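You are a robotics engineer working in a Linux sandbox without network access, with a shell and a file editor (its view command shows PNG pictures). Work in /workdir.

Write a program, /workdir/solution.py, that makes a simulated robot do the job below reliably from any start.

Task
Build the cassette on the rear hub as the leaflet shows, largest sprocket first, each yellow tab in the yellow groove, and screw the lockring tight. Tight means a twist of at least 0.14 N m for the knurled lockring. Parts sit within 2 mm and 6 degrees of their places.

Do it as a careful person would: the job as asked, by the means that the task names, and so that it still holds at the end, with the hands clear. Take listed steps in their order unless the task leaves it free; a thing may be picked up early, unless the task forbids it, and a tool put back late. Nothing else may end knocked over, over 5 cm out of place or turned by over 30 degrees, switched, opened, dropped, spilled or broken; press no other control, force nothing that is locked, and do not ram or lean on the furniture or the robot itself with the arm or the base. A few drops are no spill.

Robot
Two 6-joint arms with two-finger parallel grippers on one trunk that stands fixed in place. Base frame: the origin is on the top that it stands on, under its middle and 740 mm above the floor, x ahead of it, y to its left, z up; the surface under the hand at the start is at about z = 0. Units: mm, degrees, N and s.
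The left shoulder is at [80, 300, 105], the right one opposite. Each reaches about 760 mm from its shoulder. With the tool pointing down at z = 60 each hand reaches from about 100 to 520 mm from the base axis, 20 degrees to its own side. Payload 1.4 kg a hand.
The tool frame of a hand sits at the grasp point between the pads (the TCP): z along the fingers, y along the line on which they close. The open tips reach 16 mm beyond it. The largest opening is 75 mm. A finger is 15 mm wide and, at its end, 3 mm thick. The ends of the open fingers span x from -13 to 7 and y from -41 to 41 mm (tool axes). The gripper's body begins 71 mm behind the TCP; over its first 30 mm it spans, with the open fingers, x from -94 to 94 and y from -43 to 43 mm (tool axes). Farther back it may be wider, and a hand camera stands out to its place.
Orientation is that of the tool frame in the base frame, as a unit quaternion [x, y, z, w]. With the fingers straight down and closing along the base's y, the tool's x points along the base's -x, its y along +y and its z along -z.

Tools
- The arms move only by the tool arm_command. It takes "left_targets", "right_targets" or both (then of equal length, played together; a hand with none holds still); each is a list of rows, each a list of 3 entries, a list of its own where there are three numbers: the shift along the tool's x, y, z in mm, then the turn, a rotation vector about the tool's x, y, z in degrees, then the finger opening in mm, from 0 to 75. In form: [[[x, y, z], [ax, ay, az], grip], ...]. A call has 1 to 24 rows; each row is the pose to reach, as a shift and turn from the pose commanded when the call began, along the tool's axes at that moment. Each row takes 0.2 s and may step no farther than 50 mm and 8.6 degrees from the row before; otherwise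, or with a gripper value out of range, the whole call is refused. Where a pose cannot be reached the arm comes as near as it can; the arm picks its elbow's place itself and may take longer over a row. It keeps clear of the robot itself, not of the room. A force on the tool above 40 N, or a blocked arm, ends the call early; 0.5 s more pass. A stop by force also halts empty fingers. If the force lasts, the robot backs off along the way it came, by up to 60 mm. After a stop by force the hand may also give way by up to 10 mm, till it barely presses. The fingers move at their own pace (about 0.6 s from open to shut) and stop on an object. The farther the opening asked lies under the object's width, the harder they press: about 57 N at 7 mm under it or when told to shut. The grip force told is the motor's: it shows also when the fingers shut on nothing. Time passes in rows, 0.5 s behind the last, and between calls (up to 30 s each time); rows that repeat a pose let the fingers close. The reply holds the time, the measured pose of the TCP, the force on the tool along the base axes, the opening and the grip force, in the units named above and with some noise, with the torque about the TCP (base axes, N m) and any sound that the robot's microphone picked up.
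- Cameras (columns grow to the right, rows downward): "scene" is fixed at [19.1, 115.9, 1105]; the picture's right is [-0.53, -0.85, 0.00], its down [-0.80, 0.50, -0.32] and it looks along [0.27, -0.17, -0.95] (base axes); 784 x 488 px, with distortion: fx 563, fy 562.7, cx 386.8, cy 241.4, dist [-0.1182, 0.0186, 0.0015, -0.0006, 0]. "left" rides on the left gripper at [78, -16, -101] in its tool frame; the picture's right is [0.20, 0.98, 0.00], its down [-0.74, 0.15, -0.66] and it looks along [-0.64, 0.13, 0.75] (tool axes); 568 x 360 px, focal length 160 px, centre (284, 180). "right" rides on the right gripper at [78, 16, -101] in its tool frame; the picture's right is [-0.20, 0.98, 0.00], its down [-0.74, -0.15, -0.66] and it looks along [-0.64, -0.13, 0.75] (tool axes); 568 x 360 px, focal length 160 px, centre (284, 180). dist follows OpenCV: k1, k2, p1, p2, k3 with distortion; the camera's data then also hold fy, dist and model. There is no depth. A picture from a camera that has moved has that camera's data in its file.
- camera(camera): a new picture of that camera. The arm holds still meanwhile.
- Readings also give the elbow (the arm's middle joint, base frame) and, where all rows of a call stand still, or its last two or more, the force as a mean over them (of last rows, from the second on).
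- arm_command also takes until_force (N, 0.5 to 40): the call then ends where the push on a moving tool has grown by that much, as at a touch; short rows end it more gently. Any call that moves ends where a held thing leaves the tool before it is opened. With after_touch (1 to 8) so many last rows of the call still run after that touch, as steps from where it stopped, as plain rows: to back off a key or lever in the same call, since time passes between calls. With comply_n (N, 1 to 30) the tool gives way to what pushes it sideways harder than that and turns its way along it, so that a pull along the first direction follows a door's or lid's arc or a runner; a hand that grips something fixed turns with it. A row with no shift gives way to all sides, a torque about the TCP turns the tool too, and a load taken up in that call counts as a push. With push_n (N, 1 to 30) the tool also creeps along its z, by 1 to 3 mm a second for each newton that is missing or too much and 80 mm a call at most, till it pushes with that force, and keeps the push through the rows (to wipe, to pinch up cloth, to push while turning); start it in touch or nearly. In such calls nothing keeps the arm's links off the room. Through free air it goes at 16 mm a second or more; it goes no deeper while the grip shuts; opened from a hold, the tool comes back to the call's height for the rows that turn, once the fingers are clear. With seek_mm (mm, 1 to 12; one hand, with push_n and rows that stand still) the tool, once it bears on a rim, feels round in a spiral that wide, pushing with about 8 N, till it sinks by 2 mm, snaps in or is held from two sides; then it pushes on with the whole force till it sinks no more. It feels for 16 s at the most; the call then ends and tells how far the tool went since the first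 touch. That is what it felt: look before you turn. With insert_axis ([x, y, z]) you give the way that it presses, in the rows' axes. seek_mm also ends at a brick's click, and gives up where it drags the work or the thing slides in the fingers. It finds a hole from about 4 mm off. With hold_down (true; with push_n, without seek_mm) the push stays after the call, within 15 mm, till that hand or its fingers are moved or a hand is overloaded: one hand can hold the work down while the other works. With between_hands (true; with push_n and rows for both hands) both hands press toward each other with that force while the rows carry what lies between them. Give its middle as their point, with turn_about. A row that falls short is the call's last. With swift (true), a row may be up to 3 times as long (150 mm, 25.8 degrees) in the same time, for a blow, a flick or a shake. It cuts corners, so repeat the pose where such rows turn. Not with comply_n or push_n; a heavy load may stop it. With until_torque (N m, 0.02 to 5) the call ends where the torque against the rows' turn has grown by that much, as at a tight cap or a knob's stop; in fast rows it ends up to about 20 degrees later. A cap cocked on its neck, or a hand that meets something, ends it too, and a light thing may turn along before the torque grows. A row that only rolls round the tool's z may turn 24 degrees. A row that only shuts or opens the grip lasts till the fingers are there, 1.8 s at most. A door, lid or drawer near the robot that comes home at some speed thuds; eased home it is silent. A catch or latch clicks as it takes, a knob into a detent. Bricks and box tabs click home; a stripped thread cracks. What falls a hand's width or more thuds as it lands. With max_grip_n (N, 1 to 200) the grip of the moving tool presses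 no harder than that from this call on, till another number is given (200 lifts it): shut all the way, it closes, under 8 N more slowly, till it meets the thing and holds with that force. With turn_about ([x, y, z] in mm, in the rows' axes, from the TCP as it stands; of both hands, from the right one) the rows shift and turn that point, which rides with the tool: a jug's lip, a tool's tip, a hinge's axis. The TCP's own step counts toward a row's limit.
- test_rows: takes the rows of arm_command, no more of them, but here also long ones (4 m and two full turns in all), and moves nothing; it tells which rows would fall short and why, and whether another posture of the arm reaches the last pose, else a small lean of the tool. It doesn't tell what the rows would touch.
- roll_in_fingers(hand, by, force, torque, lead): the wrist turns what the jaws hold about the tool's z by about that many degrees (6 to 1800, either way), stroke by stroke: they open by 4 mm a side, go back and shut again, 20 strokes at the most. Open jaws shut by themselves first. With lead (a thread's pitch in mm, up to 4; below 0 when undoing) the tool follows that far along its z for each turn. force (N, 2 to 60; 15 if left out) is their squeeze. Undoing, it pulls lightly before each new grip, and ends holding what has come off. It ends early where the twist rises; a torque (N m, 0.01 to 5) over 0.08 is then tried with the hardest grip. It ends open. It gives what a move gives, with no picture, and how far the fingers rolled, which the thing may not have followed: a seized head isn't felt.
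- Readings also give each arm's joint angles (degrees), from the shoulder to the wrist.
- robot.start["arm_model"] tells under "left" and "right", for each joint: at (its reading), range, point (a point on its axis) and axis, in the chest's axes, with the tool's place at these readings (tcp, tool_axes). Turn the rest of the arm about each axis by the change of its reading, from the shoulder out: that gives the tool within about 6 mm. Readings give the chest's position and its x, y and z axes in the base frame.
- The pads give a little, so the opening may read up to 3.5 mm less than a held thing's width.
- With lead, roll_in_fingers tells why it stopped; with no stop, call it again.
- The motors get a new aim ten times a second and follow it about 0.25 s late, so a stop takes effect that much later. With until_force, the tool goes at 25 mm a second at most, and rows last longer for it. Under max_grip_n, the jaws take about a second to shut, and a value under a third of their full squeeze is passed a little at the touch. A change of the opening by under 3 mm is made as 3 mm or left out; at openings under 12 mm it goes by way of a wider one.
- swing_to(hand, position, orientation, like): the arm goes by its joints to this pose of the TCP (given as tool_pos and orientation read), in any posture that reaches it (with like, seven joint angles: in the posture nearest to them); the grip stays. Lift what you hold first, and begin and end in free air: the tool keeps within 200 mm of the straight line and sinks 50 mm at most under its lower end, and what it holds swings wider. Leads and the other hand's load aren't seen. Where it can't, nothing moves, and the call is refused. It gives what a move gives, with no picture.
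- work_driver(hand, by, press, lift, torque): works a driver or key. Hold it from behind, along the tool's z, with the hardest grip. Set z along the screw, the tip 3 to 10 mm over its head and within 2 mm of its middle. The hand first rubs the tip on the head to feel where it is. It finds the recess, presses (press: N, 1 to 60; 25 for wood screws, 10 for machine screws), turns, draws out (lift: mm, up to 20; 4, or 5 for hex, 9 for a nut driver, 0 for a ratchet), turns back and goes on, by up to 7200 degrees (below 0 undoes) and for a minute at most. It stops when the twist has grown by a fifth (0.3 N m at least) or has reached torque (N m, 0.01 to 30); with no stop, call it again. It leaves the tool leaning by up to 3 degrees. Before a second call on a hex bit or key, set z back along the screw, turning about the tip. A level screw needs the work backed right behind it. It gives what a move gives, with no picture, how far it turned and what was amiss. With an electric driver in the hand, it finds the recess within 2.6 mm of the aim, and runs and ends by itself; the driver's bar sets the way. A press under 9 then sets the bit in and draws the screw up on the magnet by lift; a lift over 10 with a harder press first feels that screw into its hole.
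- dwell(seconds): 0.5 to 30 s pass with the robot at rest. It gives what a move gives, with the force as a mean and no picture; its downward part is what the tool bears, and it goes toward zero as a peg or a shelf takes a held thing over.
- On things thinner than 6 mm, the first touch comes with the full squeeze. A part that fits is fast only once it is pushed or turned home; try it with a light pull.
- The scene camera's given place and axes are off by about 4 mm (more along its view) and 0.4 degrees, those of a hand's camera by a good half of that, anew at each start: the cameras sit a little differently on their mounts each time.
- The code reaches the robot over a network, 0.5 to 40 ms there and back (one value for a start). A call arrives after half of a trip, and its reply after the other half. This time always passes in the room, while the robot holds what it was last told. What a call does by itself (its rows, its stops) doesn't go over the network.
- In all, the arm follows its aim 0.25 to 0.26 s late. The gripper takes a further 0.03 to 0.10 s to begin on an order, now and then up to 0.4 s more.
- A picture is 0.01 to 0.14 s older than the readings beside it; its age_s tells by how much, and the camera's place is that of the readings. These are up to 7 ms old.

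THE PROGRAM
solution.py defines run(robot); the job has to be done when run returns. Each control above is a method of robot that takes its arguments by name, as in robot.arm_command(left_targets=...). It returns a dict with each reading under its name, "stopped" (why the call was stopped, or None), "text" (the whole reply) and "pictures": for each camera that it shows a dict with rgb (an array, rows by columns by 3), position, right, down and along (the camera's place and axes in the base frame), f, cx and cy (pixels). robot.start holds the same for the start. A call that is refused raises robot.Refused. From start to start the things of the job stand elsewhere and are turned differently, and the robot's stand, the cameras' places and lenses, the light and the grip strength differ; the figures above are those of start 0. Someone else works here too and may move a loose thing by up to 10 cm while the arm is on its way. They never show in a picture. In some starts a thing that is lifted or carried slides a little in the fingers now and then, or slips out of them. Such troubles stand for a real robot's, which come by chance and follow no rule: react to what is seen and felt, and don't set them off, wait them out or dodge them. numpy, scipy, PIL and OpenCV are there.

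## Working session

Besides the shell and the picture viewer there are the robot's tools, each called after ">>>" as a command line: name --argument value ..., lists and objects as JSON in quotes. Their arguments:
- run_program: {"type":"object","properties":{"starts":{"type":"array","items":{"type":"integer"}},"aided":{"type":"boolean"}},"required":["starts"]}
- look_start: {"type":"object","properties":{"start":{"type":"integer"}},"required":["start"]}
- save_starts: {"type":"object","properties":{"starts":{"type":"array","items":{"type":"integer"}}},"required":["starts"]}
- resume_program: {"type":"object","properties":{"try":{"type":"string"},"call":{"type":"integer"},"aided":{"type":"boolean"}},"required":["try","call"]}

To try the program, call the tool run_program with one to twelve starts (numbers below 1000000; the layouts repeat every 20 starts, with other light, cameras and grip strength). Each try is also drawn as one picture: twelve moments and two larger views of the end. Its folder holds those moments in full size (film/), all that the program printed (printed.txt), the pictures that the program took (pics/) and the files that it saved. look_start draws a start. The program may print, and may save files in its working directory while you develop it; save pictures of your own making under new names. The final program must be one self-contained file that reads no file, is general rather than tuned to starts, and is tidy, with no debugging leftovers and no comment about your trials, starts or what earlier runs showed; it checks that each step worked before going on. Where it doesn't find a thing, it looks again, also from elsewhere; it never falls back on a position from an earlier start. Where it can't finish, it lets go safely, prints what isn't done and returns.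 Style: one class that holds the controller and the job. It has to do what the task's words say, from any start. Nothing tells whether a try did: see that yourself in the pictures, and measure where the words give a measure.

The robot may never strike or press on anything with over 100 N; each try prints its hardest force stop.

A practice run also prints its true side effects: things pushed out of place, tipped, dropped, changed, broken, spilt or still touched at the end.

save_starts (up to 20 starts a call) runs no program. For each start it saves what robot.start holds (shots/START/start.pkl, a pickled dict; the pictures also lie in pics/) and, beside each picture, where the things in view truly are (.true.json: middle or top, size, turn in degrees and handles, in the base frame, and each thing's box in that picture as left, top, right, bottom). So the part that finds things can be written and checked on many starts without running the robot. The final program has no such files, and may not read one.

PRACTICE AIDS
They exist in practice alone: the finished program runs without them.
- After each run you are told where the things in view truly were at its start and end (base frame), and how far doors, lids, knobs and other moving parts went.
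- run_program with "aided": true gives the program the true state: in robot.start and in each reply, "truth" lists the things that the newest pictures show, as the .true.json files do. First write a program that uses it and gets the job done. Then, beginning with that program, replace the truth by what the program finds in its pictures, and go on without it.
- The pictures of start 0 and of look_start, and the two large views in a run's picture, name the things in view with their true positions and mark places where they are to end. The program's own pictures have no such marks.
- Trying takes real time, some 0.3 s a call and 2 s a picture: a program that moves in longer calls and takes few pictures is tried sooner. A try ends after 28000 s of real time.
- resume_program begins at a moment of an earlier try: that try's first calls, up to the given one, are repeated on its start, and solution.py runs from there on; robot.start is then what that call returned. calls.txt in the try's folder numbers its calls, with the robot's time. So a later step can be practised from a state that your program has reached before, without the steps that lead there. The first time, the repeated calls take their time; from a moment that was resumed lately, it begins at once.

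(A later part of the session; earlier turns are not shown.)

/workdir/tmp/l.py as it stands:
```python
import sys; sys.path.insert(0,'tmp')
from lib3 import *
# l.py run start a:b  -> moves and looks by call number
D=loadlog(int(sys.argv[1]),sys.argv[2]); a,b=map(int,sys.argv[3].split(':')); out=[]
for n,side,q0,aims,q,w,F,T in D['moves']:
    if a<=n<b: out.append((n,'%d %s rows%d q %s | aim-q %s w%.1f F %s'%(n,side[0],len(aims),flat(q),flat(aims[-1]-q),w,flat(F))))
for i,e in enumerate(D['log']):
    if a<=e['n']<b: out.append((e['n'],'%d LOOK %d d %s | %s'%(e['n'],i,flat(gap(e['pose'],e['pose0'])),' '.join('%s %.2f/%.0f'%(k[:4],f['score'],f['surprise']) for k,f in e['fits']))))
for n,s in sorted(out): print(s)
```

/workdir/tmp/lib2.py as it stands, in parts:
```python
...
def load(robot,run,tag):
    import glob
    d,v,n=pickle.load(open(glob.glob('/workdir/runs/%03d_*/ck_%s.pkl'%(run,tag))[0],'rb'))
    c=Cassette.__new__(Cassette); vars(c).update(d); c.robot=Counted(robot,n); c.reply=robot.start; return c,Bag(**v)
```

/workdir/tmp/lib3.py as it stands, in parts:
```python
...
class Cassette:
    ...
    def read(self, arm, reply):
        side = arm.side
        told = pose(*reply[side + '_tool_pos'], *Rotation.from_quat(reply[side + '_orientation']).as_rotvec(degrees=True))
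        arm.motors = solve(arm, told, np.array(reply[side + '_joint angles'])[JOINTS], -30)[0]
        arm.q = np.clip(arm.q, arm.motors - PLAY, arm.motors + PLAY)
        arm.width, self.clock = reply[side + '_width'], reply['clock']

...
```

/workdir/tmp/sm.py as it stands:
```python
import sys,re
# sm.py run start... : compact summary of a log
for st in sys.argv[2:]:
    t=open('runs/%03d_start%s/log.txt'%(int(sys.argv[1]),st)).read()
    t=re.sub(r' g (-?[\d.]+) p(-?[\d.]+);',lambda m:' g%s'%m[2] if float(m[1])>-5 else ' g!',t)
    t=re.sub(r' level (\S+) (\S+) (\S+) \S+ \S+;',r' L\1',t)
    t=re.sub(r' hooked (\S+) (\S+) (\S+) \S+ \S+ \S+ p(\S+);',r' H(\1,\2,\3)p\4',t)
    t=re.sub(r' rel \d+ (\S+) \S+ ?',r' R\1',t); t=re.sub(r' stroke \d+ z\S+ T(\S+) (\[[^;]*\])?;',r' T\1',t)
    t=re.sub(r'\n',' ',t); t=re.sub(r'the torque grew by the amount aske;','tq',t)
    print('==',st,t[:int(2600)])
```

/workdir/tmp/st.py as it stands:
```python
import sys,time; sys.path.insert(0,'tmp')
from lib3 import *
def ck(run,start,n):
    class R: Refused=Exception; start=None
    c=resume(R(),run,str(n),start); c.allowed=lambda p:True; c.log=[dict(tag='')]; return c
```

```bash
cd /workdir && grep -n -E "SHORT|STOP" runs/054_start113/log.txt runs/054_start107/log.txt runs/054_start104/log.txt | cut -c1-420; python tmp/l.py 54 113 215:250 | cut -c1-170
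```

```text
runs/054_start113/log.txt:5:#149 24 r14,-20; g -1.1 p2.1; level 1.1 0.1 0.7 -0.6 7.3; level -0.3 -0.1 0.8 -0.2 7.0; hooked -0.3 -0.1 0.8 -0.2 7.0 0.1 p1.7;  SHORT 177 arm can: row 1 (row 1: the arm can't take that pose from this posture; short by 0.0 mm and 3.0 degrees)
runs/054_start113/log.txt:15:#612 sp r14,-60 rescue; g -1.3 p-0.2;  SHORT 636 arm can: row 8 (row 8: the arm would meet the robot's body; short by 5.0 mm and 6.0 degrees)
runs/054_start113/log.txt:17:  SHORT 751 arm can: row 2 (row 2: the arm would meet the robot's body; short by 11.0 mm and 4.0 degrees)
runs/054_start113/log.txt:19:  SHORT 866 arm can: row 2 (row 2: the arm would meet the robot's body; short by 12.0 mm and 4.0 degrees)
runs/054_start113/log.txt:21:  SHORT 981 arm can: row 2 (row 2: the arm would meet the robot's body; short by 12.0 mm and 5.0 degrees)
runs/054_start113/log.txt:23:  SHORT 1096 arm can: row 2 (row 2: the arm would meet the robot's body; short by 12.0 mm and 4.0 degrees)
runs/054_start113/log.txt:25:  SHORT 1210 arm can: row 2 (row 2: the arm would meet the robot's body; short by 12.0 mm and 5.0 degrees)
runs/054_start113/log.txt:27:  SHORT 1324 arm can: row 2 (row 2: the arm would meet the robot's body; short by 12.0 mm and 5.0 degrees)
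runs/054_start107/log.txt:11: spotted 101 218.3 -163.3 18.8 y88 t18 [('219.0 -162.0 16.0', -90.0, 17)];#431 sp r14,10; STOP 458 the force on the tool passed its l; g 2.0 p-1.4; g -2.1 p-0.7; g -10.1 p-0.1; g -9.8 p-1.2;spacer: the grip was not good
runs/054_start107/log.txt:12:#515 sp r14,30;  SHORT 518 arm can: row 1 (row 1: the arm would meet the robot's body; short by 5.0 mm and 1.0 degrees)
runs/054_start107/log.txt:21: strokes 84 14; stroke 1848 z9.2 T0.16 ; stroke 1932 z9.0 T0.13 ; stroke 2016 z8.8 T0.17 ; stroke 2100 z8.5 T0.17 ; STOP 1008 the torque grew by the amount aske; stroke 2184 z8.4 T0.47 [];DONE
runs/054_start104/log.txt:14: other 0.38 1.3 -0.8 -1.5 11.3 3.1 0.7;#481 sp l36,-40;  SHORT 482 rm can: row 13 (row 13: the arm would meet the other arm; short by 30.0 mm and 5.0 degrees)
runs/054_start104/log.txt:15:  SHORT 484 rm can: row 1 (row 1: the arm would meet the other arm; short by 25.0 mm and 2.0 degrees)
runs/054_start104/log.txt:16:  SHORT 486 rm can: row 1 (row 1: the arm would meet the other arm; short by 18.0 mm and 1.0 degrees)
runs/054_start104/log.txt:17: g -9.4 p-161.2; g -9.4 p-160.4; g -9.4 p-163.3;  SHORT 503 rm can: row 1 (row 1: the arm would meet the other arm; short by 3.0 mm and 0.0 degrees)
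runs/054_start104/log.txt:23: strokes 84 14; stroke 1932 z9.1 T0.10 ; stroke 2016 z8.8 T0.18 ; stroke 2100 z8.5 T0.15 ; STOP 825 the torque grew by the amount aske; stroke 2184 z8.3 T0.42 [];DONE
215 r rows3 q 63.8 10.3 115.6 60.2 103.9 30.8 | aim-q 2.6 2.2 1.5 -4.2 -1.1 3.9 w53.5 F -0.1 -2.9 9.4
216 r rows3 q 63.9 8.7 117.1 58.8 103.9 30.7 | aim-q 2.5 0.6 1.5 -3.8 -1.2 3.4 w53.8 F 1.3 0.6 4.3
217 r rows3 q 63.9 9.3 116.6 59.3 103.9 30.8 | aim-q 2.5 2.3 1.5 -4.2 -1.3 3.6 w53.5 F -0.5 -2.7 9.4
218 r rows3 q 63.8 9.6 116.3 59.6 103.8 30.8 | aim-q 2.6 2.5 1.3 -4.2 -1.1 3.9 w53.5 F 0.0 -2.1 9.3
219 r rows6 q 63.8 10.3 116.0 59.3 103.1 31.4 | aim-q 2.6 1.8 1.6 -3.9 -0.4 3.3 w39.2 F 0.8 -2.3 7.9
220 LOOK 58 d 1.0 -0.8 -0.1 -0.1 -0.1 0.0 | spac 1.00/2 spac 0.97/0 lock 0.69/0 spac 0.88/0
221 r rows4 q 63.7 10.1 113.8 61.4 102.8 32.0 | aim-q 2.6 -0.5 0.4 -0.6 -0.2 2.7 w39.2 F -0.1 -1.0 -1.4
222 r rows16 q 27.0 4.6 84.8 79.5 89.9 0.6 | aim-q 2.1 -2.9 3.7 -1.9 0.2 1.9 w39.2 F 1.2 0.0 -0.2
223 r rows5 q 27.7 -10.4 101.2 64.2 90.8 -0.1 | aim-q 2.8 -2.6 3.2 -1.5 1.4 2.1 w39.2 F 1.4 0.4 1.0
224 LOOK 59 d -1.5 0.9 2.0 0.4 -0.1 0.5 | held 1.00/0 slid 1.00/0 24-t 0.70/1 hub 1.00/0 22-t 0.90/1 12-t 0.99/0 28-t 0.94/0 16-t 0.92/0
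225 r rows5 q 26.8 -11.2 105.4 61.3 91.9 -0.2 | aim-q 2.3 -2.5 3.1 -1.2 1.4 2.1 w39.2 F -0.7 -0.4 -0.7
226 r rows5 q 27.3 -13.7 109.0 58.5 92.1 -0.1 | aim-q 2.8 -2.5 3.3 -0.3 1.3 1.9 w39.2 F 0.1 0.0 0.3
227 LOOK 60 d 0.1 -0.5 0.1 0.1 0.1 0.0 | held 0.97/0 slid 0.97/0 24-t 0.78/0 22-t 0.89/1 28-t 0.93/0 hub 1.00/0 12-t 0.99/0 16-t 0.90/0
228 r rows3 q 27.2 -12.3 108.6 61.2 91.6 -0.0 | aim-q 2.7 -1.8 2.1 -0.1 0.9 2.5 w39.2 F -0.3 -1.6 -0.8
229 r rows3 q 27.1 -12.1 108.0 62.1 92.0 -0.1 | aim-q 2.6 -2.9 2.3 -0.4 1.3 1.9 w39.2 F 0.0 0.8 0.0
230 r rows3 q 27.2 -12.2 107.6 62.4 91.7 -0.2 | aim-q 2.4 -2.6 2.1 -0.3 0.8 1.9 w39.2 F 0.1 0.7 -1.1
231 r rows3 q 27.2 -13.1 108.1 60.9 92.0 -0.1 | aim-q 2.5 -2.8 3.2 -1.4 1.3 2.4 w39.2 F 2.0 0.9 1.1
232 r rows3 q 27.5 -10.3 107.5 62.3 91.9 -0.3 | aim-q 2.2 -1.9 2.4 -0.3 0.6 2.0 w39.2 F -1.3 -1.4 -1.6
233 r rows3 q 27.5 -13.0 108.0 61.3 92.4 0.7 | aim-q 2.5 -2.8 3.2 -1.4 1.2 2.2 w39.2 F 1.2 0.0 1.4
234 r rows3 q 27.6 -11.1 107.9 62.3 92.2 0.1 | aim-q 2.4 -1.7 2.0 -0.2 0.6 1.9 w39.2 F -0.5 -0.1 -0.8
235 r rows3 q 27.8 -12.5 108.0 62.3 92.9 -0.0 | aim-q 2.4 -2.8 1.9 -0.1 0.8 1.9 w39.2 F 0.8 0.0 0.1
236 r rows1 q 28.0 -12.4 107.8 62.5 92.7 -0.1 | aim-q 2.3 -1.7 2.1 -1.0 0.6 2.3 w39.2 F -0.2 -0.8 0.0
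237 r rows3 q 27.5 -12.6 107.6 62.7 91.5 -0.0 | aim-q 1.9 -2.7 2.1 -0.4 0.2 1.8 w39.2 F 0.0 0.4 -0.7
238 r rows3 q 27.6 -13.5 108.3 61.3 92.2 -0.1 | aim-q 2.2 -2.9 3.3 -1.5 1.2 1.8 w39.2 F 0.4 -0.4 1.7
239 r rows3 q 27.6 -11.9 108.3 62.0 92.2 -0.2 | aim-q 2.4 -1.6 2.0 -0.2 1.5 2.2 w39.2 F -0.9 -0.7 -0.5
240 r rows3 q 27.5 -13.1 108.1 62.1 92.4 -0.1 | aim-q 2.4 -2.8 2.2 -1.0 1.4 2.5 w39.2 F 0.7 0.5 -0.2
241 r rows1 q 27.6 -13.1 108.1 62.1 92.2 -0.1 | aim-q 2.2 -1.8 2.0 -0.8 0.9 2.2 w39.2 F 0.7 0.5 0.4
242 r rows4 q 27.7 -10.7 107.7 62.3 92.1 -0.1 | aim-q 2.3 -1.5 2.4 -1.1 0.8 2.2 w39.2 F -0.8 -0.5 0.6
243 r rows4 q 26.8 -12.6 109.6 59.8 91.3 -0.3 | aim-q 2.2 -2.7 2.8 -2.7 0.7 1.8 w39.2 F 0.6 0.2 2.5
244 r rows8 q 26.9 2.1 95.7 74.2 91.8 -0.5 | aim-q 1.8 -1.4 2.6 -1.2 0.6 1.9 w39.2 F -0.8 -0.5 -0.6
245 LOOK 61 d 0.2 0.5 -1.0 0.1 -0.1 0.1 | held 0.78/0 slid 0.79/0 24-t 0.57/0 hub 0.96/0 22-t 0.84/0 12-t 0.97/0 28-t 0.87/0 16-t 0.85/0
246 r rows5 q 27.0 0.3 101.2 68.8 91.7 -0.4 | aim-q 1.9 -2.8 3.5 -2.0 0.2 2.2 w39.2 F 0.9 0.2 0.5
247 r rows4 q 26.9 0.2 101.5 68.4 91.6 -0.4 | aim-q 2.0 -2.7 3.2 -1.7 0.3 2.1 w48.2 F 0.9 0.9 0.3
248 r rows8 q 27.2 2.6 88.6 79.4 91.9 -0.3 | aim-q 2.1 -2.0 2.9 -1.1 0.5 2.0 w48.2 F -2.3 -0.1 -1.6
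249 LOOK 62 d 0.1 -0.4 -0.0 0.1 -0.1 -0.1 | 24-t 0.50/0 hub 1.00/0 22-t 0.86/0 12-t 0.97/0 20-t 0.81/1 16-t 0.89/0
```

```bash
cd /workdir && python tmp/sm.py 54 107 | cut -c600-1900; python tmp/l.py 54 100 150:219 | cut -c1-150
```

```text
sp r14,40; g2.7 H(-3.2,-0.5,-0.2)p3.1 H(-2.4,0.1,-0.2)p3.2 H(-2.3,-1.0,-0.4)p3.1 H(-1.0,0.5,-0.5)p3.1spacer: its teeth did not mesh  spotted 101 218.3 -163.3 18.8 y88 t18 [('219.0 -162.0 16.0', -90.0, 17)];#431 sp r14,10; STOP 458 the force on the tool passed its l; g-1.4 g-0.7 g! g!spacer: the grip was not good #515 sp r14,30;  SHORT 518 arm can: row 1 (row 1: the arm would meet the robot's body; short by 5.0 mm and 1.0 degrees)  g3.3 H(-1.8,-1.0,-0.7)p4.8 H(0.0,0.0,-1.1)p5.0 H(-0.7,0.3,-2.8)p5.0 R0.88 #607 18 r14,-60; g1.5 L-0.4 H(-0.4,-0.4,0.5)p1.6 R0.56  other 0.42 0.5 -0.2 -10.9 -3.7 0.6 1.8;#643 sp r14,0; g2.7 H(0.4,0.2,-2.9)p2.8 R0.84 #672 16 r18,30; g2.2 L-1.2 H(-0.6,0.2,-4.9)p1.9 R0.55  other 0.40 2.3 1.3 -3.4 -0.4 2.8 0.3;#714 sp r14,-40; g2.0 H(-3.7,-0.4,-0.9)p2.2 H(-0.3,-0.4,-1.4)p2.3 R0.73 #756 14 r14,20; g2.3 L-0.4 H(-0.1,0.3,-2.8)p2.8 R0.53  other 0.42 -0.0 -0.1 -2.0 0.1 10.3 0.3;#785 12 r14,20; g0.2 L-0.0 H(-1.0,0.3,-3.2)p0.7 R0.67 #817 lo r14,0; g-0.5 R0.96TRUE [] want 149.8  strokes 84 14; T0.16 T0.13 T0.17 T0.17 STOP 1008 tq T0.47DONE 
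150 r rows6 q 65.0 17.6 104.1 42.3 96.9 25.1 | aim-q -0.0 0.0 -0.4 0.3 0.1 -0.1 w39.1 F 0.4 -0.2 -0.5
151 LOOK 37 d -0.9 0.2 0.2 0.1 0.4 0.3 | spac 1.00/2 spac 0.98/2 12-t 0.82/2 spac 0.82/0
152 r rows4 q 64.9 16.9 101.5 45.9 97.0 25.0 | aim-q -0.0 -0.9 -0.5 0.3 0.1 -0.0 w39.1 F 0.4 0.3 -1.5
153 r rows16 q 31.9 9.5 78.1 75.3 91.2 1.0 | aim-q -0.4 -1.0 0.7 -0.5 -0.5 -0.6 w39.1 F 0.9 1.4 0.9
154 r rows5 q 31.5 -5.2 97.2 56.7 90.8 0.6 | aim-q -0.1 -0.8 0.7 -0.7 -0.2 -0.4 w39.1 F 1.0 1.7 2.1
155 LOOK 38 d -2.8 1.8 0.2 -0.0 -0.2 0.1 | held 1.00/0 slid 1.00/0 26-t 0.70/0 hub 0.97/2 22-t 0.91/1 28-t 0.92/0 24-t 0.74/0 12-t 0.96/0
156 r rows4 q 31.1 -5.0 100.5 53.8 90.5 0.3 | aim-q -0.3 0.7 0.4 -0.3 -0.3 -0.5 w39.1 F -0.5 0.4 0.4
157 r rows3 q 31.0 -6.6 103.3 52.2 90.0 -0.1 | aim-q 0.1 -0.8 1.0 -1.1 0.1 -0.2 w39.1 F 1.0 0.9 0.7
158 LOOK 39 d -0.2 0.0 -0.2 0.1 -0.1 -0.0 | held 0.99/1 slid 1.00/1 26-t 0.74/0 hub 0.78/4 28-t 0.89/1 22-t 0.89/1 12-t 0.95/1 24-t 0.68/1
159 r rows3 q 31.0 -6.1 103.5 51.8 90.9 0.2 | aim-q -0.0 0.5 -0.1 -0.4 0.3 0.3 w39.1 F -0.7 0.1 -1.0
160 r rows3 q 31.0 -6.3 103.4 52.1 90.7 0.1 | aim-q -0.0 -0.9 0.1 0.1 -0.4 0.0 w39.1 F 0.9 0.1 -0.6
161 r rows1 q 30.9 -6.3 103.4 52.0 90.6 0.1 | aim-q 0.0 -0.2 0.1 -0.2 0.1 0.0 w39.1 F 0.0 0.3 0.1
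162 r rows4 q 31.0 -5.2 103.6 51.8 90.8 0.2 | aim-q -0.1 0.6 -0.1 -0.1 -0.1 -0.2 w39.1 F 0.5 0.3 0.0
163 r rows4 q 30.7 -6.5 105.7 48.9 89.9 -0.2 | aim-q -0.2 -0.2 -0.1 -1.2 -0.1 -0.0 w39.1 F -1.3 -0.5 -1.0
164 r rows8 q 31.2 7.9 89.6 65.5 90.3 0.2 | aim-q 0.2 0.7 -0.5 0.3 0.3 0.2 w39.1 F 0.5 0.1 0.4
165 LOOK 40 d 0.4 0.0 0.8 0.2 0.0 -0.1 | held 0.59/0 slid 0.61/1 26-t 0.64/0 hub 1.00/1 22-t 0.92/1 28-t 0.93/0 12-t 0.96/1 lock 1.00/1
166 r rows5 q 31.3 7.8 93.9 61.4 90.2 0.2 | aim-q 0.1 0.3 0.5 -0.5 0.4 -0.3 w39.1 F 1.8 0.9 2.9
167 r rows4 q 31.4 7.8 93.9 61.4 90.2 0.2 | aim-q 0.0 0.3 0.5 -0.5 0.3 -0.3 w48.1 F 1.1 0.4 2.2
168 r rows9 q 31.2 9.2 81.0 72.6 90.2 0.1 | aim-q 0.2 0.7 -0.9 0.7 0.1 0.1 w48.1 F -1.1 -1.3 -1.5
169 LOOK 41 d -0.2 -0.1 0.2 -0.0 0.1 -0.1 | 26-t 0.54/1 hub 1.00/1 22-t 0.93/0 24-t 0.85/0 12-t 0.97/0 28-t 0.92/0
171 r rows16 q 47.8 48.7 44.4 63.2 103.2 31.7 | aim-q -0.2 1.1 -1.1 0.4 0.4 0.3 w48.1 F -3.7 -4.0 -1.5
172 LOOK 42 d 3.3 -2.9 -1.7 -0.3 0.2 0.2 | 24-t 0.97/1
173 r rows5 q 48.6 49.3 53.8 56.2 103.4 32.4 | aim-q 0.4 0.6 -0.3 0.1 0.5 0.4 w48.1 F -1.6 -2.5 -0.2
174 LOOK 43 d 0.4 -0.1 -0.0 0.0 0.2 -0.1 | 24-t 0.93/2
175 r rows1 q 48.9 49.0 55.3 54.1 103.9 32.5 | aim-q 0.3 -1.3 0.4 -0.4 0.2 0.4 w48.1 F 3.1 3.2 1.0
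176 LOOK 44 d -1.0 0.6 -0.7 0.0 0.3 0.2 | 24-t 0.93/10
177 r rows3 q 48.4 48.9 54.5 54.4 103.8 32.5 | aim-q -0.3 -1.5 0.4 -0.6 0.1 0.5 w48.1 F -0.6 -0.5 -0.5
178 r rows3 q 48.6 49.5 53.6 55.5 103.9 32.9 | aim-q -0.1 0.3 0.5 -0.4 0.3 0.4 w48.1 F -0.8 -0.1 0.4
179 r rows1 q 48.6 49.2 53.9 55.4 103.9 32.9 | aim-q 0.0 -0.2 -0.7 0.1 0.1 0.1 w48.1 F -2.6 -3.4 -1.9
180 r rows3 q 48.7 49.5 53.3 55.3 103.9 32.9 | aim-q 0.0 0.4 0.1 -0.6 0.1 0.1 w48.1 F -0.9 -1.4 -0.5
181 r rows3 q 48.7 49.4 53.2 55.3 104.1 33.3 | aim-q 0.0 0.7 -0.2 0.2 0.3 0.3 w48.1 F -0.6 -1.6 -0.4
182 r rows3 q 48.7 49.5 52.9 55.5 104.0 33.2 | aim-q 0.1 0.8 -0.2 0.2 0.1 0.1 w48.1 F 0.3 0.0 0.6
183 r rows3 q 48.7 50.2 52.1 56.4 104.2 33.6 | aim-q 0.0 0.3 0.4 -0.6 0.3 0.2 w48.1 F -3.9 -4.0 -1.2
184 r rows3 q 48.7 50.1 52.2 56.2 104.2 33.5 | aim-q 0.1 0.8 -0.6 0.0 0.0 0.0 w48.1 F -2.7 -3.7 0.1
185 r rows3 q 48.7 50.4 51.6 56.4 104.1 33.3 | aim-q 0.1 0.5 0.2 -0.2 0.1 -0.2 w48.1 F -0.7 -0.9 -0.2
186 r rows3 q 48.8 50.8 50.9 56.8 104.3 33.7 | aim-q -0.0 0.4 0.4 -0.2 0.3 0.4 w48.1 F 0.0 -0.6 0.2
187 r rows3 q 48.8 51.2 50.0 57.3 104.5 34.1 | aim-q 0.1 0.4 0.5 -0.1 0.3 0.3 w48.1 F 0.7 -0.7 0.0
188 r rows3 q 48.8 51.5 49.5 57.7 104.7 34.1 | aim-q 0.1 0.5 0.0 0.3 0.2 0.6 w48.1 F -1.3 -1.1 -0.9
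189 r rows3 q 48.7 51.5 49.3 57.8 104.5 34.4 | aim-q 0.1 0.7 -0.2 0.5 0.2 0.6 w48.1 F 0.2 0.7 1.4
190 r rows3 q 48.7 52.3 47.7 59.4 104.6 34.6 | aim-q 0.0 0.1 1.2 -0.8 0.4 0.5 w48.1 F 0.4 0.1 0.7
191 r rows3 q 48.3 52.1 48.1 59.2 104.5 35.0 | aim-q -0.2 1.0 -0.8 0.4 0.1 0.4 w48.1 F 0.0 0.2 0.6
192 r rows3 q 48.5 52.3 47.7 59.3 104.5 35.1 | aim-q -0.1 0.7 0.0 0.1 -0.0 0.1 w48.1 F 0.5 0.7 1.6
193 r rows3 q 48.4 52.8 46.9 60.0 104.4 35.3 | aim-q 0.1 0.5 0.4 -0.2 0.2 0.4 w48.1 F -0.9 -0.5 -0.1
194 r rows3 q 48.6 53.0 46.6 60.0 104.7 35.3 | aim-q -0.1 0.7 -0.0 0.3 0.1 0.1 w48.1 F -2.0 -2.3 -1.1
195 r rows3 q 48.5 53.5 46.4 60.3 104.6 35.5 | aim-q 0.1 0.4 -0.3 0.3 0.1 0.5 w48.1 F 0.8 0.6 0.3
196 r rows3 q 48.5 52.9 45.8 60.9 104.6 35.4 | aim-q 0.1 -0.9 0.2 -0.2 -0.1 -0.2 w48.1 F -0.2 -1.6 -0.4
197 r rows6 q 48.5 52.9 45.7 61.1 104.5 35.3 | aim-q 0.1 -0.9 0.3 -0.3 0.0 -0.1 w25.2 F -1.0 -0.6 -1.5
198 LOOK 45 d 0.6 -0.4 -0.0 -0.1 -0.2 -0.1 | 24-t 0.95/0
199 r rows4 q 48.5 52.9 45.7 61.1 104.6 35.4 | aim-q 0.1 -0.9 0.3 -0.3 -0.1 -0.2 w48.1 F 0.4 0.7 -0.1
200 LOOK 46 d -0.0 -0.0 0.0 0.0 0.0 0.0 | 24-t 0.96/1
201 r rows3 q 48.5 53.2 45.6 61.1 104.2 35.6 | aim-q 0.1 1.1 -0.3 0.2 -0.1 0.5 w48.1 F -1.7 -1.7 -0.1
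202 r rows3 q 48.4 53.7 45.4 61.3 104.2 35.8 | aim-q 0.1 0.9 -0.2 0.1 0.4 0.0 w48.1 F -0.3 -0.2 0.4
203 r rows3 q 48.3 53.9 45.0 61.4 104.2 35.7 | aim-q 0.2 0.8 0.0 0.1 0.6 0.3 w48.1 F 0.7 0.1 1.2
204 r rows1 q 48.4 54.1 44.2 61.9 104.3 35.8 | aim-q 0.0 -0.3 0.4 -0.6 -0.0 0.0 w48.1 F 0.8 -0.1 0.3
205 r rows6 q 48.3 54.0 44.4 61.8 104.0 35.6 | aim-q 0.1 -0.1 0.2 -0.4 0.3 0.2 w25.2 F -0.7 0.0 -0.5
206 LOOK 47 d 0.0 0.0 0.3 0.0 -0.0 0.0 | 24-t 0.93/1
207 r rows4 q 48.3 53.8 44.8 60.9 104.1 35.7 | aim-q 0.0 0.1 -0.2 0.4 0.3 0.1 w48.1 F 1.5 2.8 1.5
208 LOOK 48 d -0.0 0.2 -0.1 0.0 0.0 -0.1 | 24-t 0.97/4
209 r rows1 q 48.4 53.8 43.7 61.3 104.0 35.6 | aim-q 0.1 -0.2 0.7 -0.5 0.2 0.2 w48.1 F 0.8 1.3 0.4
210 r rows6 q 48.3 53.8 43.9 61.2 104.0 35.7 | aim-q 0.1 -0.1 0.6 -0.4 0.2 0.1 w25.2 F -0.3 -0.6 0.2
211 LOOK 49 d 0.0 -0.0 0.1 0.0 -0.0 0.0 | 24-t 0.96/0
212 r rows4 q 48.3 53.8 43.8 61.2 104.0 35.7 | aim-q 0.1 -0.1 0.6 -0.4 0.2 0.2 w48.1 F -0.5 -1.5 -0.4
213 LOOK 50 d 0.0 -0.0 0.0 -0.0 -0.0 0.0 | 24-t 0.98/0
214 r rows1 q 48.3 53.9 43.0 61.5 104.1 35.6 | aim-q 0.1 -0.2 0.4 -0.4 0.1 0.2 w48.1 F -3.4 -4.0 -1.3
215 r rows6 q 48.3 53.8 42.2 61.9 104.1 35.8 | aim-q 0.1 -0.1 1.2 -0.8 0.1 0.1 w25.2 F -1.3 -1.4 0.2
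216 LOOK 51 d 0.1 -0.0 0.1 0.0 -0.0 0.0 | 24-t 0.96/1
217 r rows4 q 48.3 53.9 43.0 61.4 104.0 35.7 | aim-q 0.1 -0.2 0.4 -0.3 0.2 0.1 w48.1 F -0.8 -0.7 -1.0
218 r rows6 q 48.3 50.1 43.7 62.3 104.1 35.5 | aim-q 0.1 -1.6 0.5 -0.6 -0.2 -0.2 w48.1 F -0.8 -1.9 -1.1
```

```bash
cd /workdir && python tmp/l.py 54 113 166:186 | cut -c1-150; sed -n 172,180p runs/054_start113/calls.txt | cut -c1-300; python - <<'E'
import pickle
s=pickle.load(open('shots/13/start.pkl','rb')); print(s['arm_model']['right']); print(s['text'][:1500])
E
```

```text
166 r rows3 q 31.4 -11.6 106.9 62.3 96.1 -44.5 | aim-q 0.2 -0.4 -0.3 -0.5 0.6 0.1 w33.9 F 1.9 0.2 0.5
167 r rows1 q 31.3 -11.6 106.9 62.3 96.1 -44.5 | aim-q 0.2 -0.2 -0.2 0.1 0.2 0.0 w33.9 F 0.7 1.0 -0.5
168 r rows4 q 31.2 -10.6 106.6 62.6 96.0 -44.5 | aim-q 0.3 0.3 0.0 -0.2 0.2 0.0 w33.9 F 0.1 0.1 0.3
169 r rows4 q 31.3 -10.4 106.6 62.5 96.1 -44.4 | aim-q 0.1 0.7 -0.2 0.1 0.1 -0.1 w33.9 F -2.8 0.0 0.3
170 r rows4 q 30.7 -10.1 106.6 62.1 95.4 -44.9 | aim-q -0.6 0.2 0.2 -1.2 2.2 -0.9 w33.9 F -2.2 2.3 -0.5
171 r rows8 q 31.5 -9.4 106.1 62.4 96.5 -43.6 | aim-q 0.1 0.3 -0.6 -2.0 1.6 0.1 w33.9 F -1.0 0.1 -0.8
172 r rows5 q 30.6 -10.2 106.8 61.7 95.3 -44.6 | aim-q -0.2 0.6 0.2 -1.2 2.4 -1.1 w33.9 F -3.5 0.1 1.9
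173 r rows6 q 24.2 -1.7 98.2 70.4 84.5 -48.1 | aim-q -0.5 0.7 -1.2 -0.0 1.0 -0.7 w33.9 F -2.1 0.9 -2.1
174 LOOK 47 d 0.0 0.7 -0.1 0.3 0.1 0.2 | held 0.67/0 slid 0.68/0 26-t 0.58/7 hub 0.35/4 28-t 0.03/0 hub 1.00/0 28-t 0.91/0 26-t 0.49/0
175 r rows12 q 24.0 -0.9 97.3 71.1 84.6 -48.4 | aim-q -0.4 0.0 -0.5 -1.8 2.4 -0.5 w33.9 F -3.6 1.5 -1.6
176 LOOK 48 d -0.0 -0.1 -0.2 0.0 0.1 0.0 | held 0.68/0 slid 0.68/0 26-t 0.47/1 hub 1.00/1 28-t 0.94/0
177 r rows4 q 23.9 -1.0 97.4 70.7 84.5 -48.5 | aim-q -0.3 0.2 -0.6 -1.4 2.5 -0.4 w42.8 F 0.3 -0.4 0.7
178 r rows5 q 22.4 2.0 88.9 76.8 84.5 -49.9 | aim-q 1.5 -2.0 2.8 -1.2 -0.0 1.4 w42.8 F -1.3 -0.5 -1.8
179 LOOK 49 d 0.2 -1.3 0.0 -0.2 -0.3 -0.3 | 26-t 0.48/4 hub 0.67/5 28-t 0.91/0 16-t 0.72/1 spac 0.00/0 hub 0.67/5 28-t 0.91/0 16-t 0.72/1 spac 0.00/0 
181 r rows15 q 54.2 -11.2 123.4 56.5 92.5 12.7 | aim-q 3.3 -0.7 2.0 -1.5 1.3 3.2 w53.8 F 0.4 0.2 0.3
182 LOOK 50 d 0.3 0.3 0.6 -0.5 -0.1 -0.2 | 12-t 0.78/0 lock 0.96/1 spac 1.00/3 spac 0.99/1 28-t 0.54/0 22-t 0.59/1
183 r rows5 q 54.7 -10.1 131.8 46.3 92.8 12.9 | aim-q 3.5 -0.1 2.0 -1.9 1.3 3.6 w53.8 F -0.2 -0.4 -0.2
184 LOOK 51 d 0.2 -0.3 -0.5 -0.0 -0.1 -0.0 | spac 1.00/0 spac 0.96/0 lock 0.85/1 spac 0.91/1 22-t 0.44/2 12-t 0.70/0
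185 r rows5 q 55.3 -9.0 134.0 43.3 92.3 13.9 | aim-q 3.4 0.1 1.6 -1.6 0.5 3.1 w53.8 F 1.2 -0.1 -0.3
172 239.8 s arm_command
173 241.5 s arm_command
174 241.5 s camera
175 244.7 s arm_command
176 244.7 s camera
177 246.3 s arm_command
178 247.8 s arm_command
179 247.8 s camera
180 248.1 s test_rows
{'at': [0.49, 26.18, 0.0, 73.62, 82.18, 89.54, 0.5], 'range': [[-148.0, 173.0], [-88.0, 118.0], [0.0, 0.0], [2.0, 175.0], [-88.0, 88.0], [2.0, 178.0], [-118.0, 118.0]], 'point': [[60.0, -300.0, -40.9], [80.0, -299.8, 0.0], [80.0, -299.8, 0.0], [196.5, -298.8, 237.0], [448.1, -296.6, 254.4], [485.0, -296.3, 179.1], [444.3, -296.4, 145.2]], 'axis': [[0.0, 0.0, 1.0], [-0.0086, 1.0, 0.0], [0.0, 0.0, 0.0], [-0.0086, 1.0, 0.0], [-0.0086, 1.0, 0.0], [-0.9994, -0.0086, 0.0345], [-0.0346, 0.0078, -0.9994]], 'slides': [False, False, False, False, False, False, False], 'tcp': [395.8, -295.4, 15.8], 'tool_axes': [[-0.9994, 0.0001, 0.0346], [0.0004, 1.0, 0.0078], [-0.0346, 0.0078, -0.9994]]}
clock: 0.0
left_tool_pos: [396.4, 294.7, 119.6]
left_orientation: [-0.001, 1.0, -0.004, -0.008]
left_ft_force: [-0.3, -0.4, -0.3]
left_wrist_torque: [0.02, -0.01, 0.01]
left_width: 74.9
left_finger_force: 0.0
left_joint angles: [0.5, 25.2, 0.0, 75.0, 80.6, 89.4, 0.6]
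left_elbow: [193.1, 299.2, 344.0]
right_tool_pos: [395.8, -295.3, 120.6]
right_orientation: [0.0, 1.0, 0.003, -0.017]
right_ft_force: [-0.2, -0.2, -0.2]
right_wrist_torque: [-0.01, 0.02, -0.01]
right_width: 74.9
right_finger_force: 0.1
right_joint angles: [0.5, 26.2, 0.0, 73.6, 82.2, 89.5, 0.5]
right_elbow: [196.0, -299.0, 342.0]
chest position: [-0.1, 0.0, 105.0]
chest axes: [[1.0, 0.0, 0.0], [0.0, 1.0, 0.0], [0.0, 0.0, 1.0]]
```

```bash
cd /workdir && cat > tmp/g3.py <<'E'
import re,glob,sys,numpy as np
for p in sorted(glob.glob('runs/%03d_start*/log.txt'%int(sys.argv[1]))):
    t=open(p).read(); out=[]
    for seg in re.split(r'(?=#\d+ )',t)[1:]:
        m=re.match(r'#(\d+) (\w\w) (\S+?)[; ]',seg)
        if not m or m[2] not in sys.argv[2].split(','): continue
        hk=re.findall(r' hooked (\S+) (\S+) (\S+) (\S+) (\S+) ([^;]*);',seg)
        if hk: out.append(m[2][0]+m[3]+''.join('(%s,%s,%s)'%h[:3] for h in hk)+('TRUE' if 'TRUE' in seg else ''))
    print(p[14:-8],' '.join(out))
E
python tmp/g3.py 54 sp; python tmp/g3.py 54 16,14,12; python tmp/l.py 54 107 385:431 | cut -c1-190
```

```text
100 sr14,40(0.0,0.1,-7.7) sr14,40(0.3,-0.3,-6.8) sr14,40(-0.5,0.0,-6.1) sr20,10(-0.0,-0.0,-6.6) sr14,-20(0.0,0.1,-5.5) sr14,-30(-0.1,0.1,-4.4) sr14,30(-0.5,-0.1,-4.5)
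101 sl14,-10(0.2,0.1,-6.6)TRUE sl16,-40(-7.3,0.1,-7.7)(-6.7,0.6,-10.2)(-4.9,0.4,-7.1)(-4.6,0.2,-9.0) sl16,-30(0.5,-0.9,-5.1)TRUE
102 sl14,10(0.1,-0.1,-4.1)TRUE sl14,-30(0.3,-0.2,-1.4) sl14,-40(-0.1,0.2,-5.1) sl20,-10(-0.5,-0.1,-4.6) sr16,40(-0.3,0.3,-4.9) sr14,40(-0.2,0.0,-6.7) sr14,10(-0.2,0.2,-4.5)
103 sr14,40(0.7,-0.1,-4.8)TRUE
104 sl14,0(-0.0,0.3,-6.4) sl14,-40(0.5,-0.1,-4.8) sl14,-40(0.3,-0.0,-4.8) sr20,10(-0.4,0.2,-4.9) sr14,40(0.2,0.4,-5.1) sr14,10(-0.1,0.1,-5.0) sr14,-30(-0.5,0.1,-3.4)
105 
106 sr14,40(-0.3,-0.4,-6.5) sr14,40(-0.6,-0.1,-6.9) sr14,40(0.1,-0.3,-6.0) sr20,10(-0.1,-0.3,-6.6) sr14,40(-0.0,-0.1,-4.0)
107 sr14,40(-0.1,-0.1,-7.4) sr14,40(-0.9,-0.1,-4.8) sr14,40(-0.1,-0.2,-6.8) sr20,10(-0.3,-0.1,-6.2) sr14,40(-3.2,-0.5,-0.2)(-2.4,0.1,-0.2)(-2.3,-1.0,-0.4)(-1.0,0.5,-0.5) sr14,30(-1.8,-1.0,-0.7)(0.0,0.0,-1.1)(-0.7,0.3,-2.8) sr14,0(0.4,0.2,-2.9) sr14,-40(-3.7,-0.4,-0.9)(-0.3,-0.4,-1.4)
109 sl16,-10(1.2,0.6,-6.7)TRUE sl16,-40(1.3,0.3,-7.2) sl16,-40(1.3,0.5,-5.1) sr20,10(-0.4,-0.1,-4.4) sr14,40(-0.1,-0.3,-6.1) sr14,30(-0.0,0.1,-4.6) sr14,-10(-0.5,0.5,-1.6)
111 
113 sr14,40(-0.4,0.2,-5.1) sr14,40(-0.2,-0.0,-7.0) sr14,30(-0.6,0.3,-5.2) sr22,0(-0.1,0.5,-1.6) sr14,-30(-3.2,0.2,-0.4)(-3.0,-0.4,-0.2)(0.1,0.4,-3.4)
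118 sl14,0(0.1,0.0,-3.3) sl14,-40(-0.2,0.2,-7.4) sl14,-40(0.1,0.0,-5.6) sr20,10(-0.2,0.2,-6.1) sr14,40(0.0,0.1,-6.8) sr14,10(-0.3,-0.0,-5.7) sr10,-30(-1.1,0.1,-4.7)
100 1r14,30(0.4,0.3,-7.2) 1r14,20(-0.1,0.2,-4.0) 1r14,20(-1.4,0.2,-2.8)
101 
102 1l14,-20(-0.5,-0.2,-5.9) 1r14,30(-0.4,0.4,-5.5) 1l14,-20(-7.0,-1.3,-0.4)(-0.7,-0.2,-2.3)
103 
104 1l14,-20(-0.3,-0.1,-9.4) 1r14,10(-0.3,0.2,-3.8) 1l14,-20(-0.9,-0.4,-3.9)
105 
106 
107 1r18,30(-0.6,0.2,-4.9) 1r14,20(-0.1,0.3,-2.8) 1r14,20(-1.0,0.3,-3.2)
109 1l16,-20(-0.2,-0.2,-8.9) 1r14,30(-0.3,0.7,-3.2) 1l16,-20(-6.6,-4.5,0.1)(0.1,-1.4,-0.2)(-0.2,-0.2,-2.6)
111 
113 
118 1l14,-20(0.1,-0.3,-6.3) 1r14,30(-0.6,0.1,-5.8) 1l14,-20(-1.1,0.0,-2.9)
385 r rows1 q 36.1 1.2 97.1 52.9 88.2 -0.0 | aim-q -0.1 -0.4 -0.3 -0.0 0.0 0.0 w39.3 F -1.0 -1.4 -0.3
386 r rows4 q 36.1 1.4 97.2 52.8 88.3 0.1 | aim-q -0.2 0.6 -0.3 0.1 -0.1 -0.2 w39.3 F -0.1 0.2 0.5
387 r rows4 q 36.1 1.7 97.2 52.7 88.2 0.0 | aim-q -0.1 0.6 -0.3 0.1 0.1 -0.0 w39.3 F -0.1 -0.3 0.1
388 r rows4 q 36.1 2.1 97.1 52.8 88.2 -0.0 | aim-q -0.1 0.4 -0.2 -0.1 -0.0 -0.1 w39.3 F -0.9 -0.3 0.1
389 r rows4 q 36.6 2.4 97.1 51.9 88.6 0.1 | aim-q 0.0 0.5 -1.2 -1.3 -0.1 0.2 w39.3 F -2.1 -2.5 -1.2
390 r rows8 q 36.4 16.4 78.3 70.0 88.4 0.1 | aim-q -0.2 0.7 -0.4 1.2 -0.2 0.2 w39.3 F 0.3 -0.1 0.1
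391 LOOK 93 d -0.4 0.3 0.3 0.0 -0.2 -0.1 | held 0.96/0 slid 0.94/0 20-t 0.63/0 hub 1.00/0 28-t 0.89/0 12-t 0.93/0 16-t 0.85/0
392 r rows9 q 36.4 2.0 96.0 53.3 88.4 0.2 | aim-q -0.1 -0.6 0.3 -0.3 0.1 0.0 w39.3 F 2.3 0.4 1.7
393 r rows2 q 36.2 0.5 98.0 52.1 88.4 0.1 | aim-q -0.3 -0.5 0.1 -0.3 0.2 -0.2 w39.3 F 1.8 1.3 1.9
394 LOOK 94 d 0.0 0.3 -0.7 -0.1 0.1 0.1 | held 1.00/0 slid 1.00/0 20-t 0.74/0 28-t 0.82/0 hub 0.66/5 12-t 0.87/0 16-t 0.79/0
395 r rows1 q 36.3 0.6 97.9 52.2 88.4 0.2 | aim-q -0.2 -0.3 -0.3 0.0 -0.0 -0.2 w39.3 F 0.4 0.3 -0.3
396 r rows4 q 36.4 0.8 97.9 52.2 88.5 0.3 | aim-q -0.3 0.7 -0.4 0.1 -0.1 -0.2 w39.3 F -1.0 -0.3 1.1
397 r rows4 q 36.4 1.5 97.9 52.5 88.4 0.3 | aim-q -0.0 0.2 -0.3 -0.1 0.1 -0.1 w39.3 F -1.2 -1.1 -0.8
398 r rows4 q 36.2 2.1 97.0 51.7 88.5 0.3 | aim-q -0.3 0.8 -1.2 -0.8 -0.1 -0.2 w39.3 F -2.7 -0.2 -0.1
399 r rows8 q 36.1 16.6 78.1 70.4 88.2 0.1 | aim-q -0.2 0.7 -0.3 1.0 0.0 -0.1 w39.3 F -0.5 -0.7 0.1
400 LOOK 95 d -0.2 -0.5 0.6 0.1 -0.3 -0.1 | held 0.99/0 slid 0.99/0 20-t 0.64/0 hub 1.00/1 28-t 0.88/0 12-t 0.94/0 16-t 0.85/0
401 r rows9 q 36.1 2.0 96.1 53.5 88.3 0.2 | aim-q -0.1 -0.6 0.4 -0.6 -0.1 -0.2 w39.3 F 1.9 0.2 0.7
402 r rows1 q 36.3 0.9 97.9 52.2 88.2 0.2 | aim-q 0.2 -0.8 0.4 -0.6 -0.1 -0.2 w39.3 F 2.0 1.8 2.4
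403 LOOK 96 d 0.6 -0.2 -0.7 -0.2 0.1 0.0 | held 1.00/0 slid 1.00/0 20-t 0.72/1 28-t 0.82/1 hub 0.60/7 12-t 0.90/0 16-t 0.80/0
404 r rows3 q 36.1 0.6 98.0 52.1 88.1 0.1 | aim-q 0.2 -0.8 -0.4 -0.5 -0.1 -0.0 w39.3 F -0.6 -0.3 -1.3
405 r rows1 q 36.2 0.4 98.2 52.0 88.1 0.0 | aim-q -0.1 -0.3 -0.5 0.2 0.0 0.0 w39.3 F 1.5 0.8 0.7
406 r rows4 q 36.2 0.5 98.3 51.9 88.1 0.0 | aim-q -0.0 0.7 -0.4 0.2 0.0 -0.1 w39.3 F 0.0 -0.5 -0.5
407 r rows4 q 36.3 0.7 98.1 52.0 88.2 0.1 | aim-q -0.1 0.6 -0.1 -0.1 -0.1 -0.2 w39.3 F -0.9 -0.4 0.4
408 r rows4 q 36.3 0.8 98.2 51.9 88.1 0.1 | aim-q -0.1 0.8 -0.4 0.1 0.1 -0.1 w39.3 F -0.6 0.3 0.8
409 r rows4 q 36.6 2.1 96.9 50.8 88.3 0.1 | aim-q 0.1 0.5 -0.8 -0.4 0.1 0.2 w39.3 F 0.1 -1.6 -0.9
410 r rows8 q 36.6 16.3 78.5 70.0 88.4 -0.0 | aim-q -0.0 0.6 -0.3 1.0 -0.1 0.3 w39.3 F 0.1 -0.8 0.8
411 LOOK 97 d -0.7 0.5 0.9 0.2 0.0 0.1 | held 0.98/0 slid 0.99/0 20-t 0.64/1 hub 1.00/0 28-t 0.87/0 12-t 0.92/0 16-t 0.85/0
412 r rows9 q 36.6 1.9 96.0 53.4 88.5 0.3 | aim-q -0.0 -0.7 0.4 -0.6 -0.0 0.1 w39.3 F 0.4 0.3 -0.5
413 r rows1 q 36.1 0.7 97.8 52.3 88.3 0.1 | aim-q -0.3 -0.8 0.5 -0.6 -0.1 -0.1 w39.3 F 1.3 0.9 0.9
414 LOOK 98 d 0.5 0.0 -0.9 -0.2 0.1 0.1 | held 1.00/0 slid 1.00/0 20-t 0.73/0 28-t 0.80/0 hub 0.69/4 12-t 0.88/0 16-t 0.80/0
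415 r rows1 q 36.2 0.7 97.7 52.3 88.5 0.1 | aim-q -0.2 -0.5 -0.2 -0.1 -0.1 -0.1 w39.3 F 0.0 -0.4 -1.2
416 r rows4 q 36.3 1.1 97.8 52.2 88.5 0.1 | aim-q -0.2 0.4 -0.3 0.0 0.0 -0.0 w39.3 F -1.1 -0.6 -0.5
417 r rows4 q 36.3 1.2 97.7 52.3 88.6 0.1 | aim-q -0.1 0.4 -0.1 -0.2 -0.0 -0.1 w39.3 F -0.5 -0.8 -0.7
418 r rows4 q 36.3 1.3 97.8 52.2 88.6 0.1 | aim-q -0.1 0.6 -0.3 0.1 0.1 -0.1 w39.3 F 0.5 -0.8 0.4
419 r rows4 q 36.4 2.3 96.7 50.9 88.5 0.2 | aim-q 0.0 0.2 -0.5 -0.6 -0.2 0.2 w39.3 F -0.6 -0.5 -0.6
420 r rows8 q 36.5 16.2 78.5 70.3 88.5 0.1 | aim-q 0.1 0.5 -0.2 0.6 -0.2 0.3 w39.3 F 0.2 -0.3 -0.2
421 LOOK 99 d -0.5 -0.2 0.5 0.2 -0.1 -0.0 | held 1.00/0 slid 1.00/0 20-t 0.68/0 hub 1.00/1 28-t 0.90/0 12-t 0.93/0 16-t 0.85/0
422 r rows9 q 36.3 2.3 95.6 53.6 88.4 0.3 | aim-q -0.1 -1.0 0.6 -0.6 0.0 -0.0 w39.3 F 0.6 0.6 0.1
423 r rows14 q 41.2 -16.6 132.5 49.0 89.5 3.0 | aim-q -0.2 0.2 0.5 -0.5 -0.2 -0.3 w39.3 F -0.8 -0.1 0.7
424 LOOK 100 d 0.8 0.9 0.9 -0.0 -0.1 0.1 | held 1.00/0 slid 1.00/0 lock 0.97/0 14-t 0.81/1 spac 1.00/0 spac 0.97/0
425 r rows8 q 40.2 -14.3 137.4 42.5 89.3 2.7 | aim-q -0.5 0.5 1.1 -1.3 -0.7 -0.4 w39.3 F 0.3 0.0 5.2
426 r rows4 q 40.3 -14.4 137.4 42.5 89.4 2.7 | aim-q -0.5 0.6 1.1 -1.3 -0.7 -0.4 w52.3 F -0.3 -0.1 0.0
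427 r rows7 q 39.9 -17.1 129.2 53.2 89.1 2.5 | aim-q 0.0 -0.6 -0.7 0.4 -0.2 -0.1 w52.3 F -1.7 0.2 -1.4
428 r rows4 q 39.9 -17.5 129.0 53.3 89.1 2.4 | aim-q 0.1 -0.1 -0.5 0.3 -0.1 -0.1 w75.0 F -0.3 -0.6 0.3
429 r rows12 q 48.7 -14.6 99.6 85.8 88.3 0.5 | aim-q 0.1 -0.6 0.1 0.6 -0.5 -0.6 w75.0 F 1.7 1.2 0.6
430 LOOK 101 d -0.9 -0.5 0.7 -0.1 0.1 -0.4 | 14-t 0.88/0 lock 1.00/0 20-t 0.72/0 18-t 0.88/1 12-t 0.56/2 spac 0.93/0
```

```bash
cd /workdir && cat tmp/h.py; cat tmp/q3.py | head -30
```

```text
import sys,re; sys.path.insert(0,'tmp')
from lib3 import *
# h.py run starts [wide|od]: stages of each hook in the dip frame
for s in sys.argv[2].split(','):
    D=loadlog(int(sys.argv[1]),s); L=D['log']; A={x['side']:Bag(**x) for x in D['arms']}; Mv=D['moves']
    plans=[(int(a),b,c,int(d)) for a,b,c,d in re.findall(r'#(\d+) (\w\w) ([lr]\d+),(-?\d+)',open(glob.glob('runs/%03d_start%s/log.txt'%(int(sys.argv[1]),s))[0]).read())]
    for k in range(3,len(Mv)-3):
        if [len(m[3]) for m in Mv[k:k+3]]!=[4,10,7]: continue
        n,side=Mv[k][:2]; e=[e for e in L if e['n']<n][-1]; nx=[e for e in L if e['n']>n]
        if not e['held'] or not nx or not nx[0]['held']: continue
        p=[p for p in plans if p[0]<n][-1]; wide=p[1].isdigit() and int(p[1])>=18
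        if wide!=(sys.argv[3]=='wide'): continue
        H=e['things'][0][1]; th=4.3 if e['held'][:2]=='12' else 2.5 if e['held']=='spacer' else 1.8
        dip=min((-100,-62,-20,20,62,100),key=lambda a:abs(a-p[3])) if p[1]!='sp' else wrap(bearing(A[side].points[0]-H[:3,3])-yaw_of(H))
        f=lambda q,e:(inv(e['things'][0][1]@pose(az=dip))@forward(A[side],q+e['offset'],e['hold']@pose(z=-th))[0])[:3,3]
        print('%2s'%s,n,p[1],p[2],'%4d'%p[3],*['%4.1f %4.1f %4.1f |'%tuple(f(Mv[j][4],e)) for j in range(k-2,k+4)],'=> %4.1f %4.1f %4.1f'%tuple(f(nx[0]['q'],nx[0])))
from st import *
for st in (100,102,103,104,105,106,107,109,113,118,101):
    D=loadlog(54,st); L=D['log']
    for i,e in enumerate(L[:-1]):
        if e.get('held') and e['held'][:2].isdigit() and int(e['held'][:2])>=18 and L[i+1]['tag'].startswith('rel'):
            M=e['pose']@inv(e['mount'])@e['hold']; H=e['things'][0][1]; c=M[:3,3]-M[:3,2]*.9
            T=e['truth']; T=T['things'] if isinstance(T,dict) else T
            t=[x for x in T if x['name'].startswith(NAME[int(e['held'][:2])])]
            rel=six(inv(H)@M); cam=apply(inv(H),e['pose'][:3,3])
            print(st,i,e['held'][:2],e['side'][0],'bel z %.1f tilt %.1f'%(c[2],tilt_of(M)),'true',[(x['centre'][2],x['tilt']) for x in t],'hubz %.1f'%H[2,3],'rel',rel[:2].round(1),'cam az %.0f'%bearing(cam),' '.join('%s %.2f'%(k[:2],f['score']) for k,f in e['fits'] if k!='slid'))
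```

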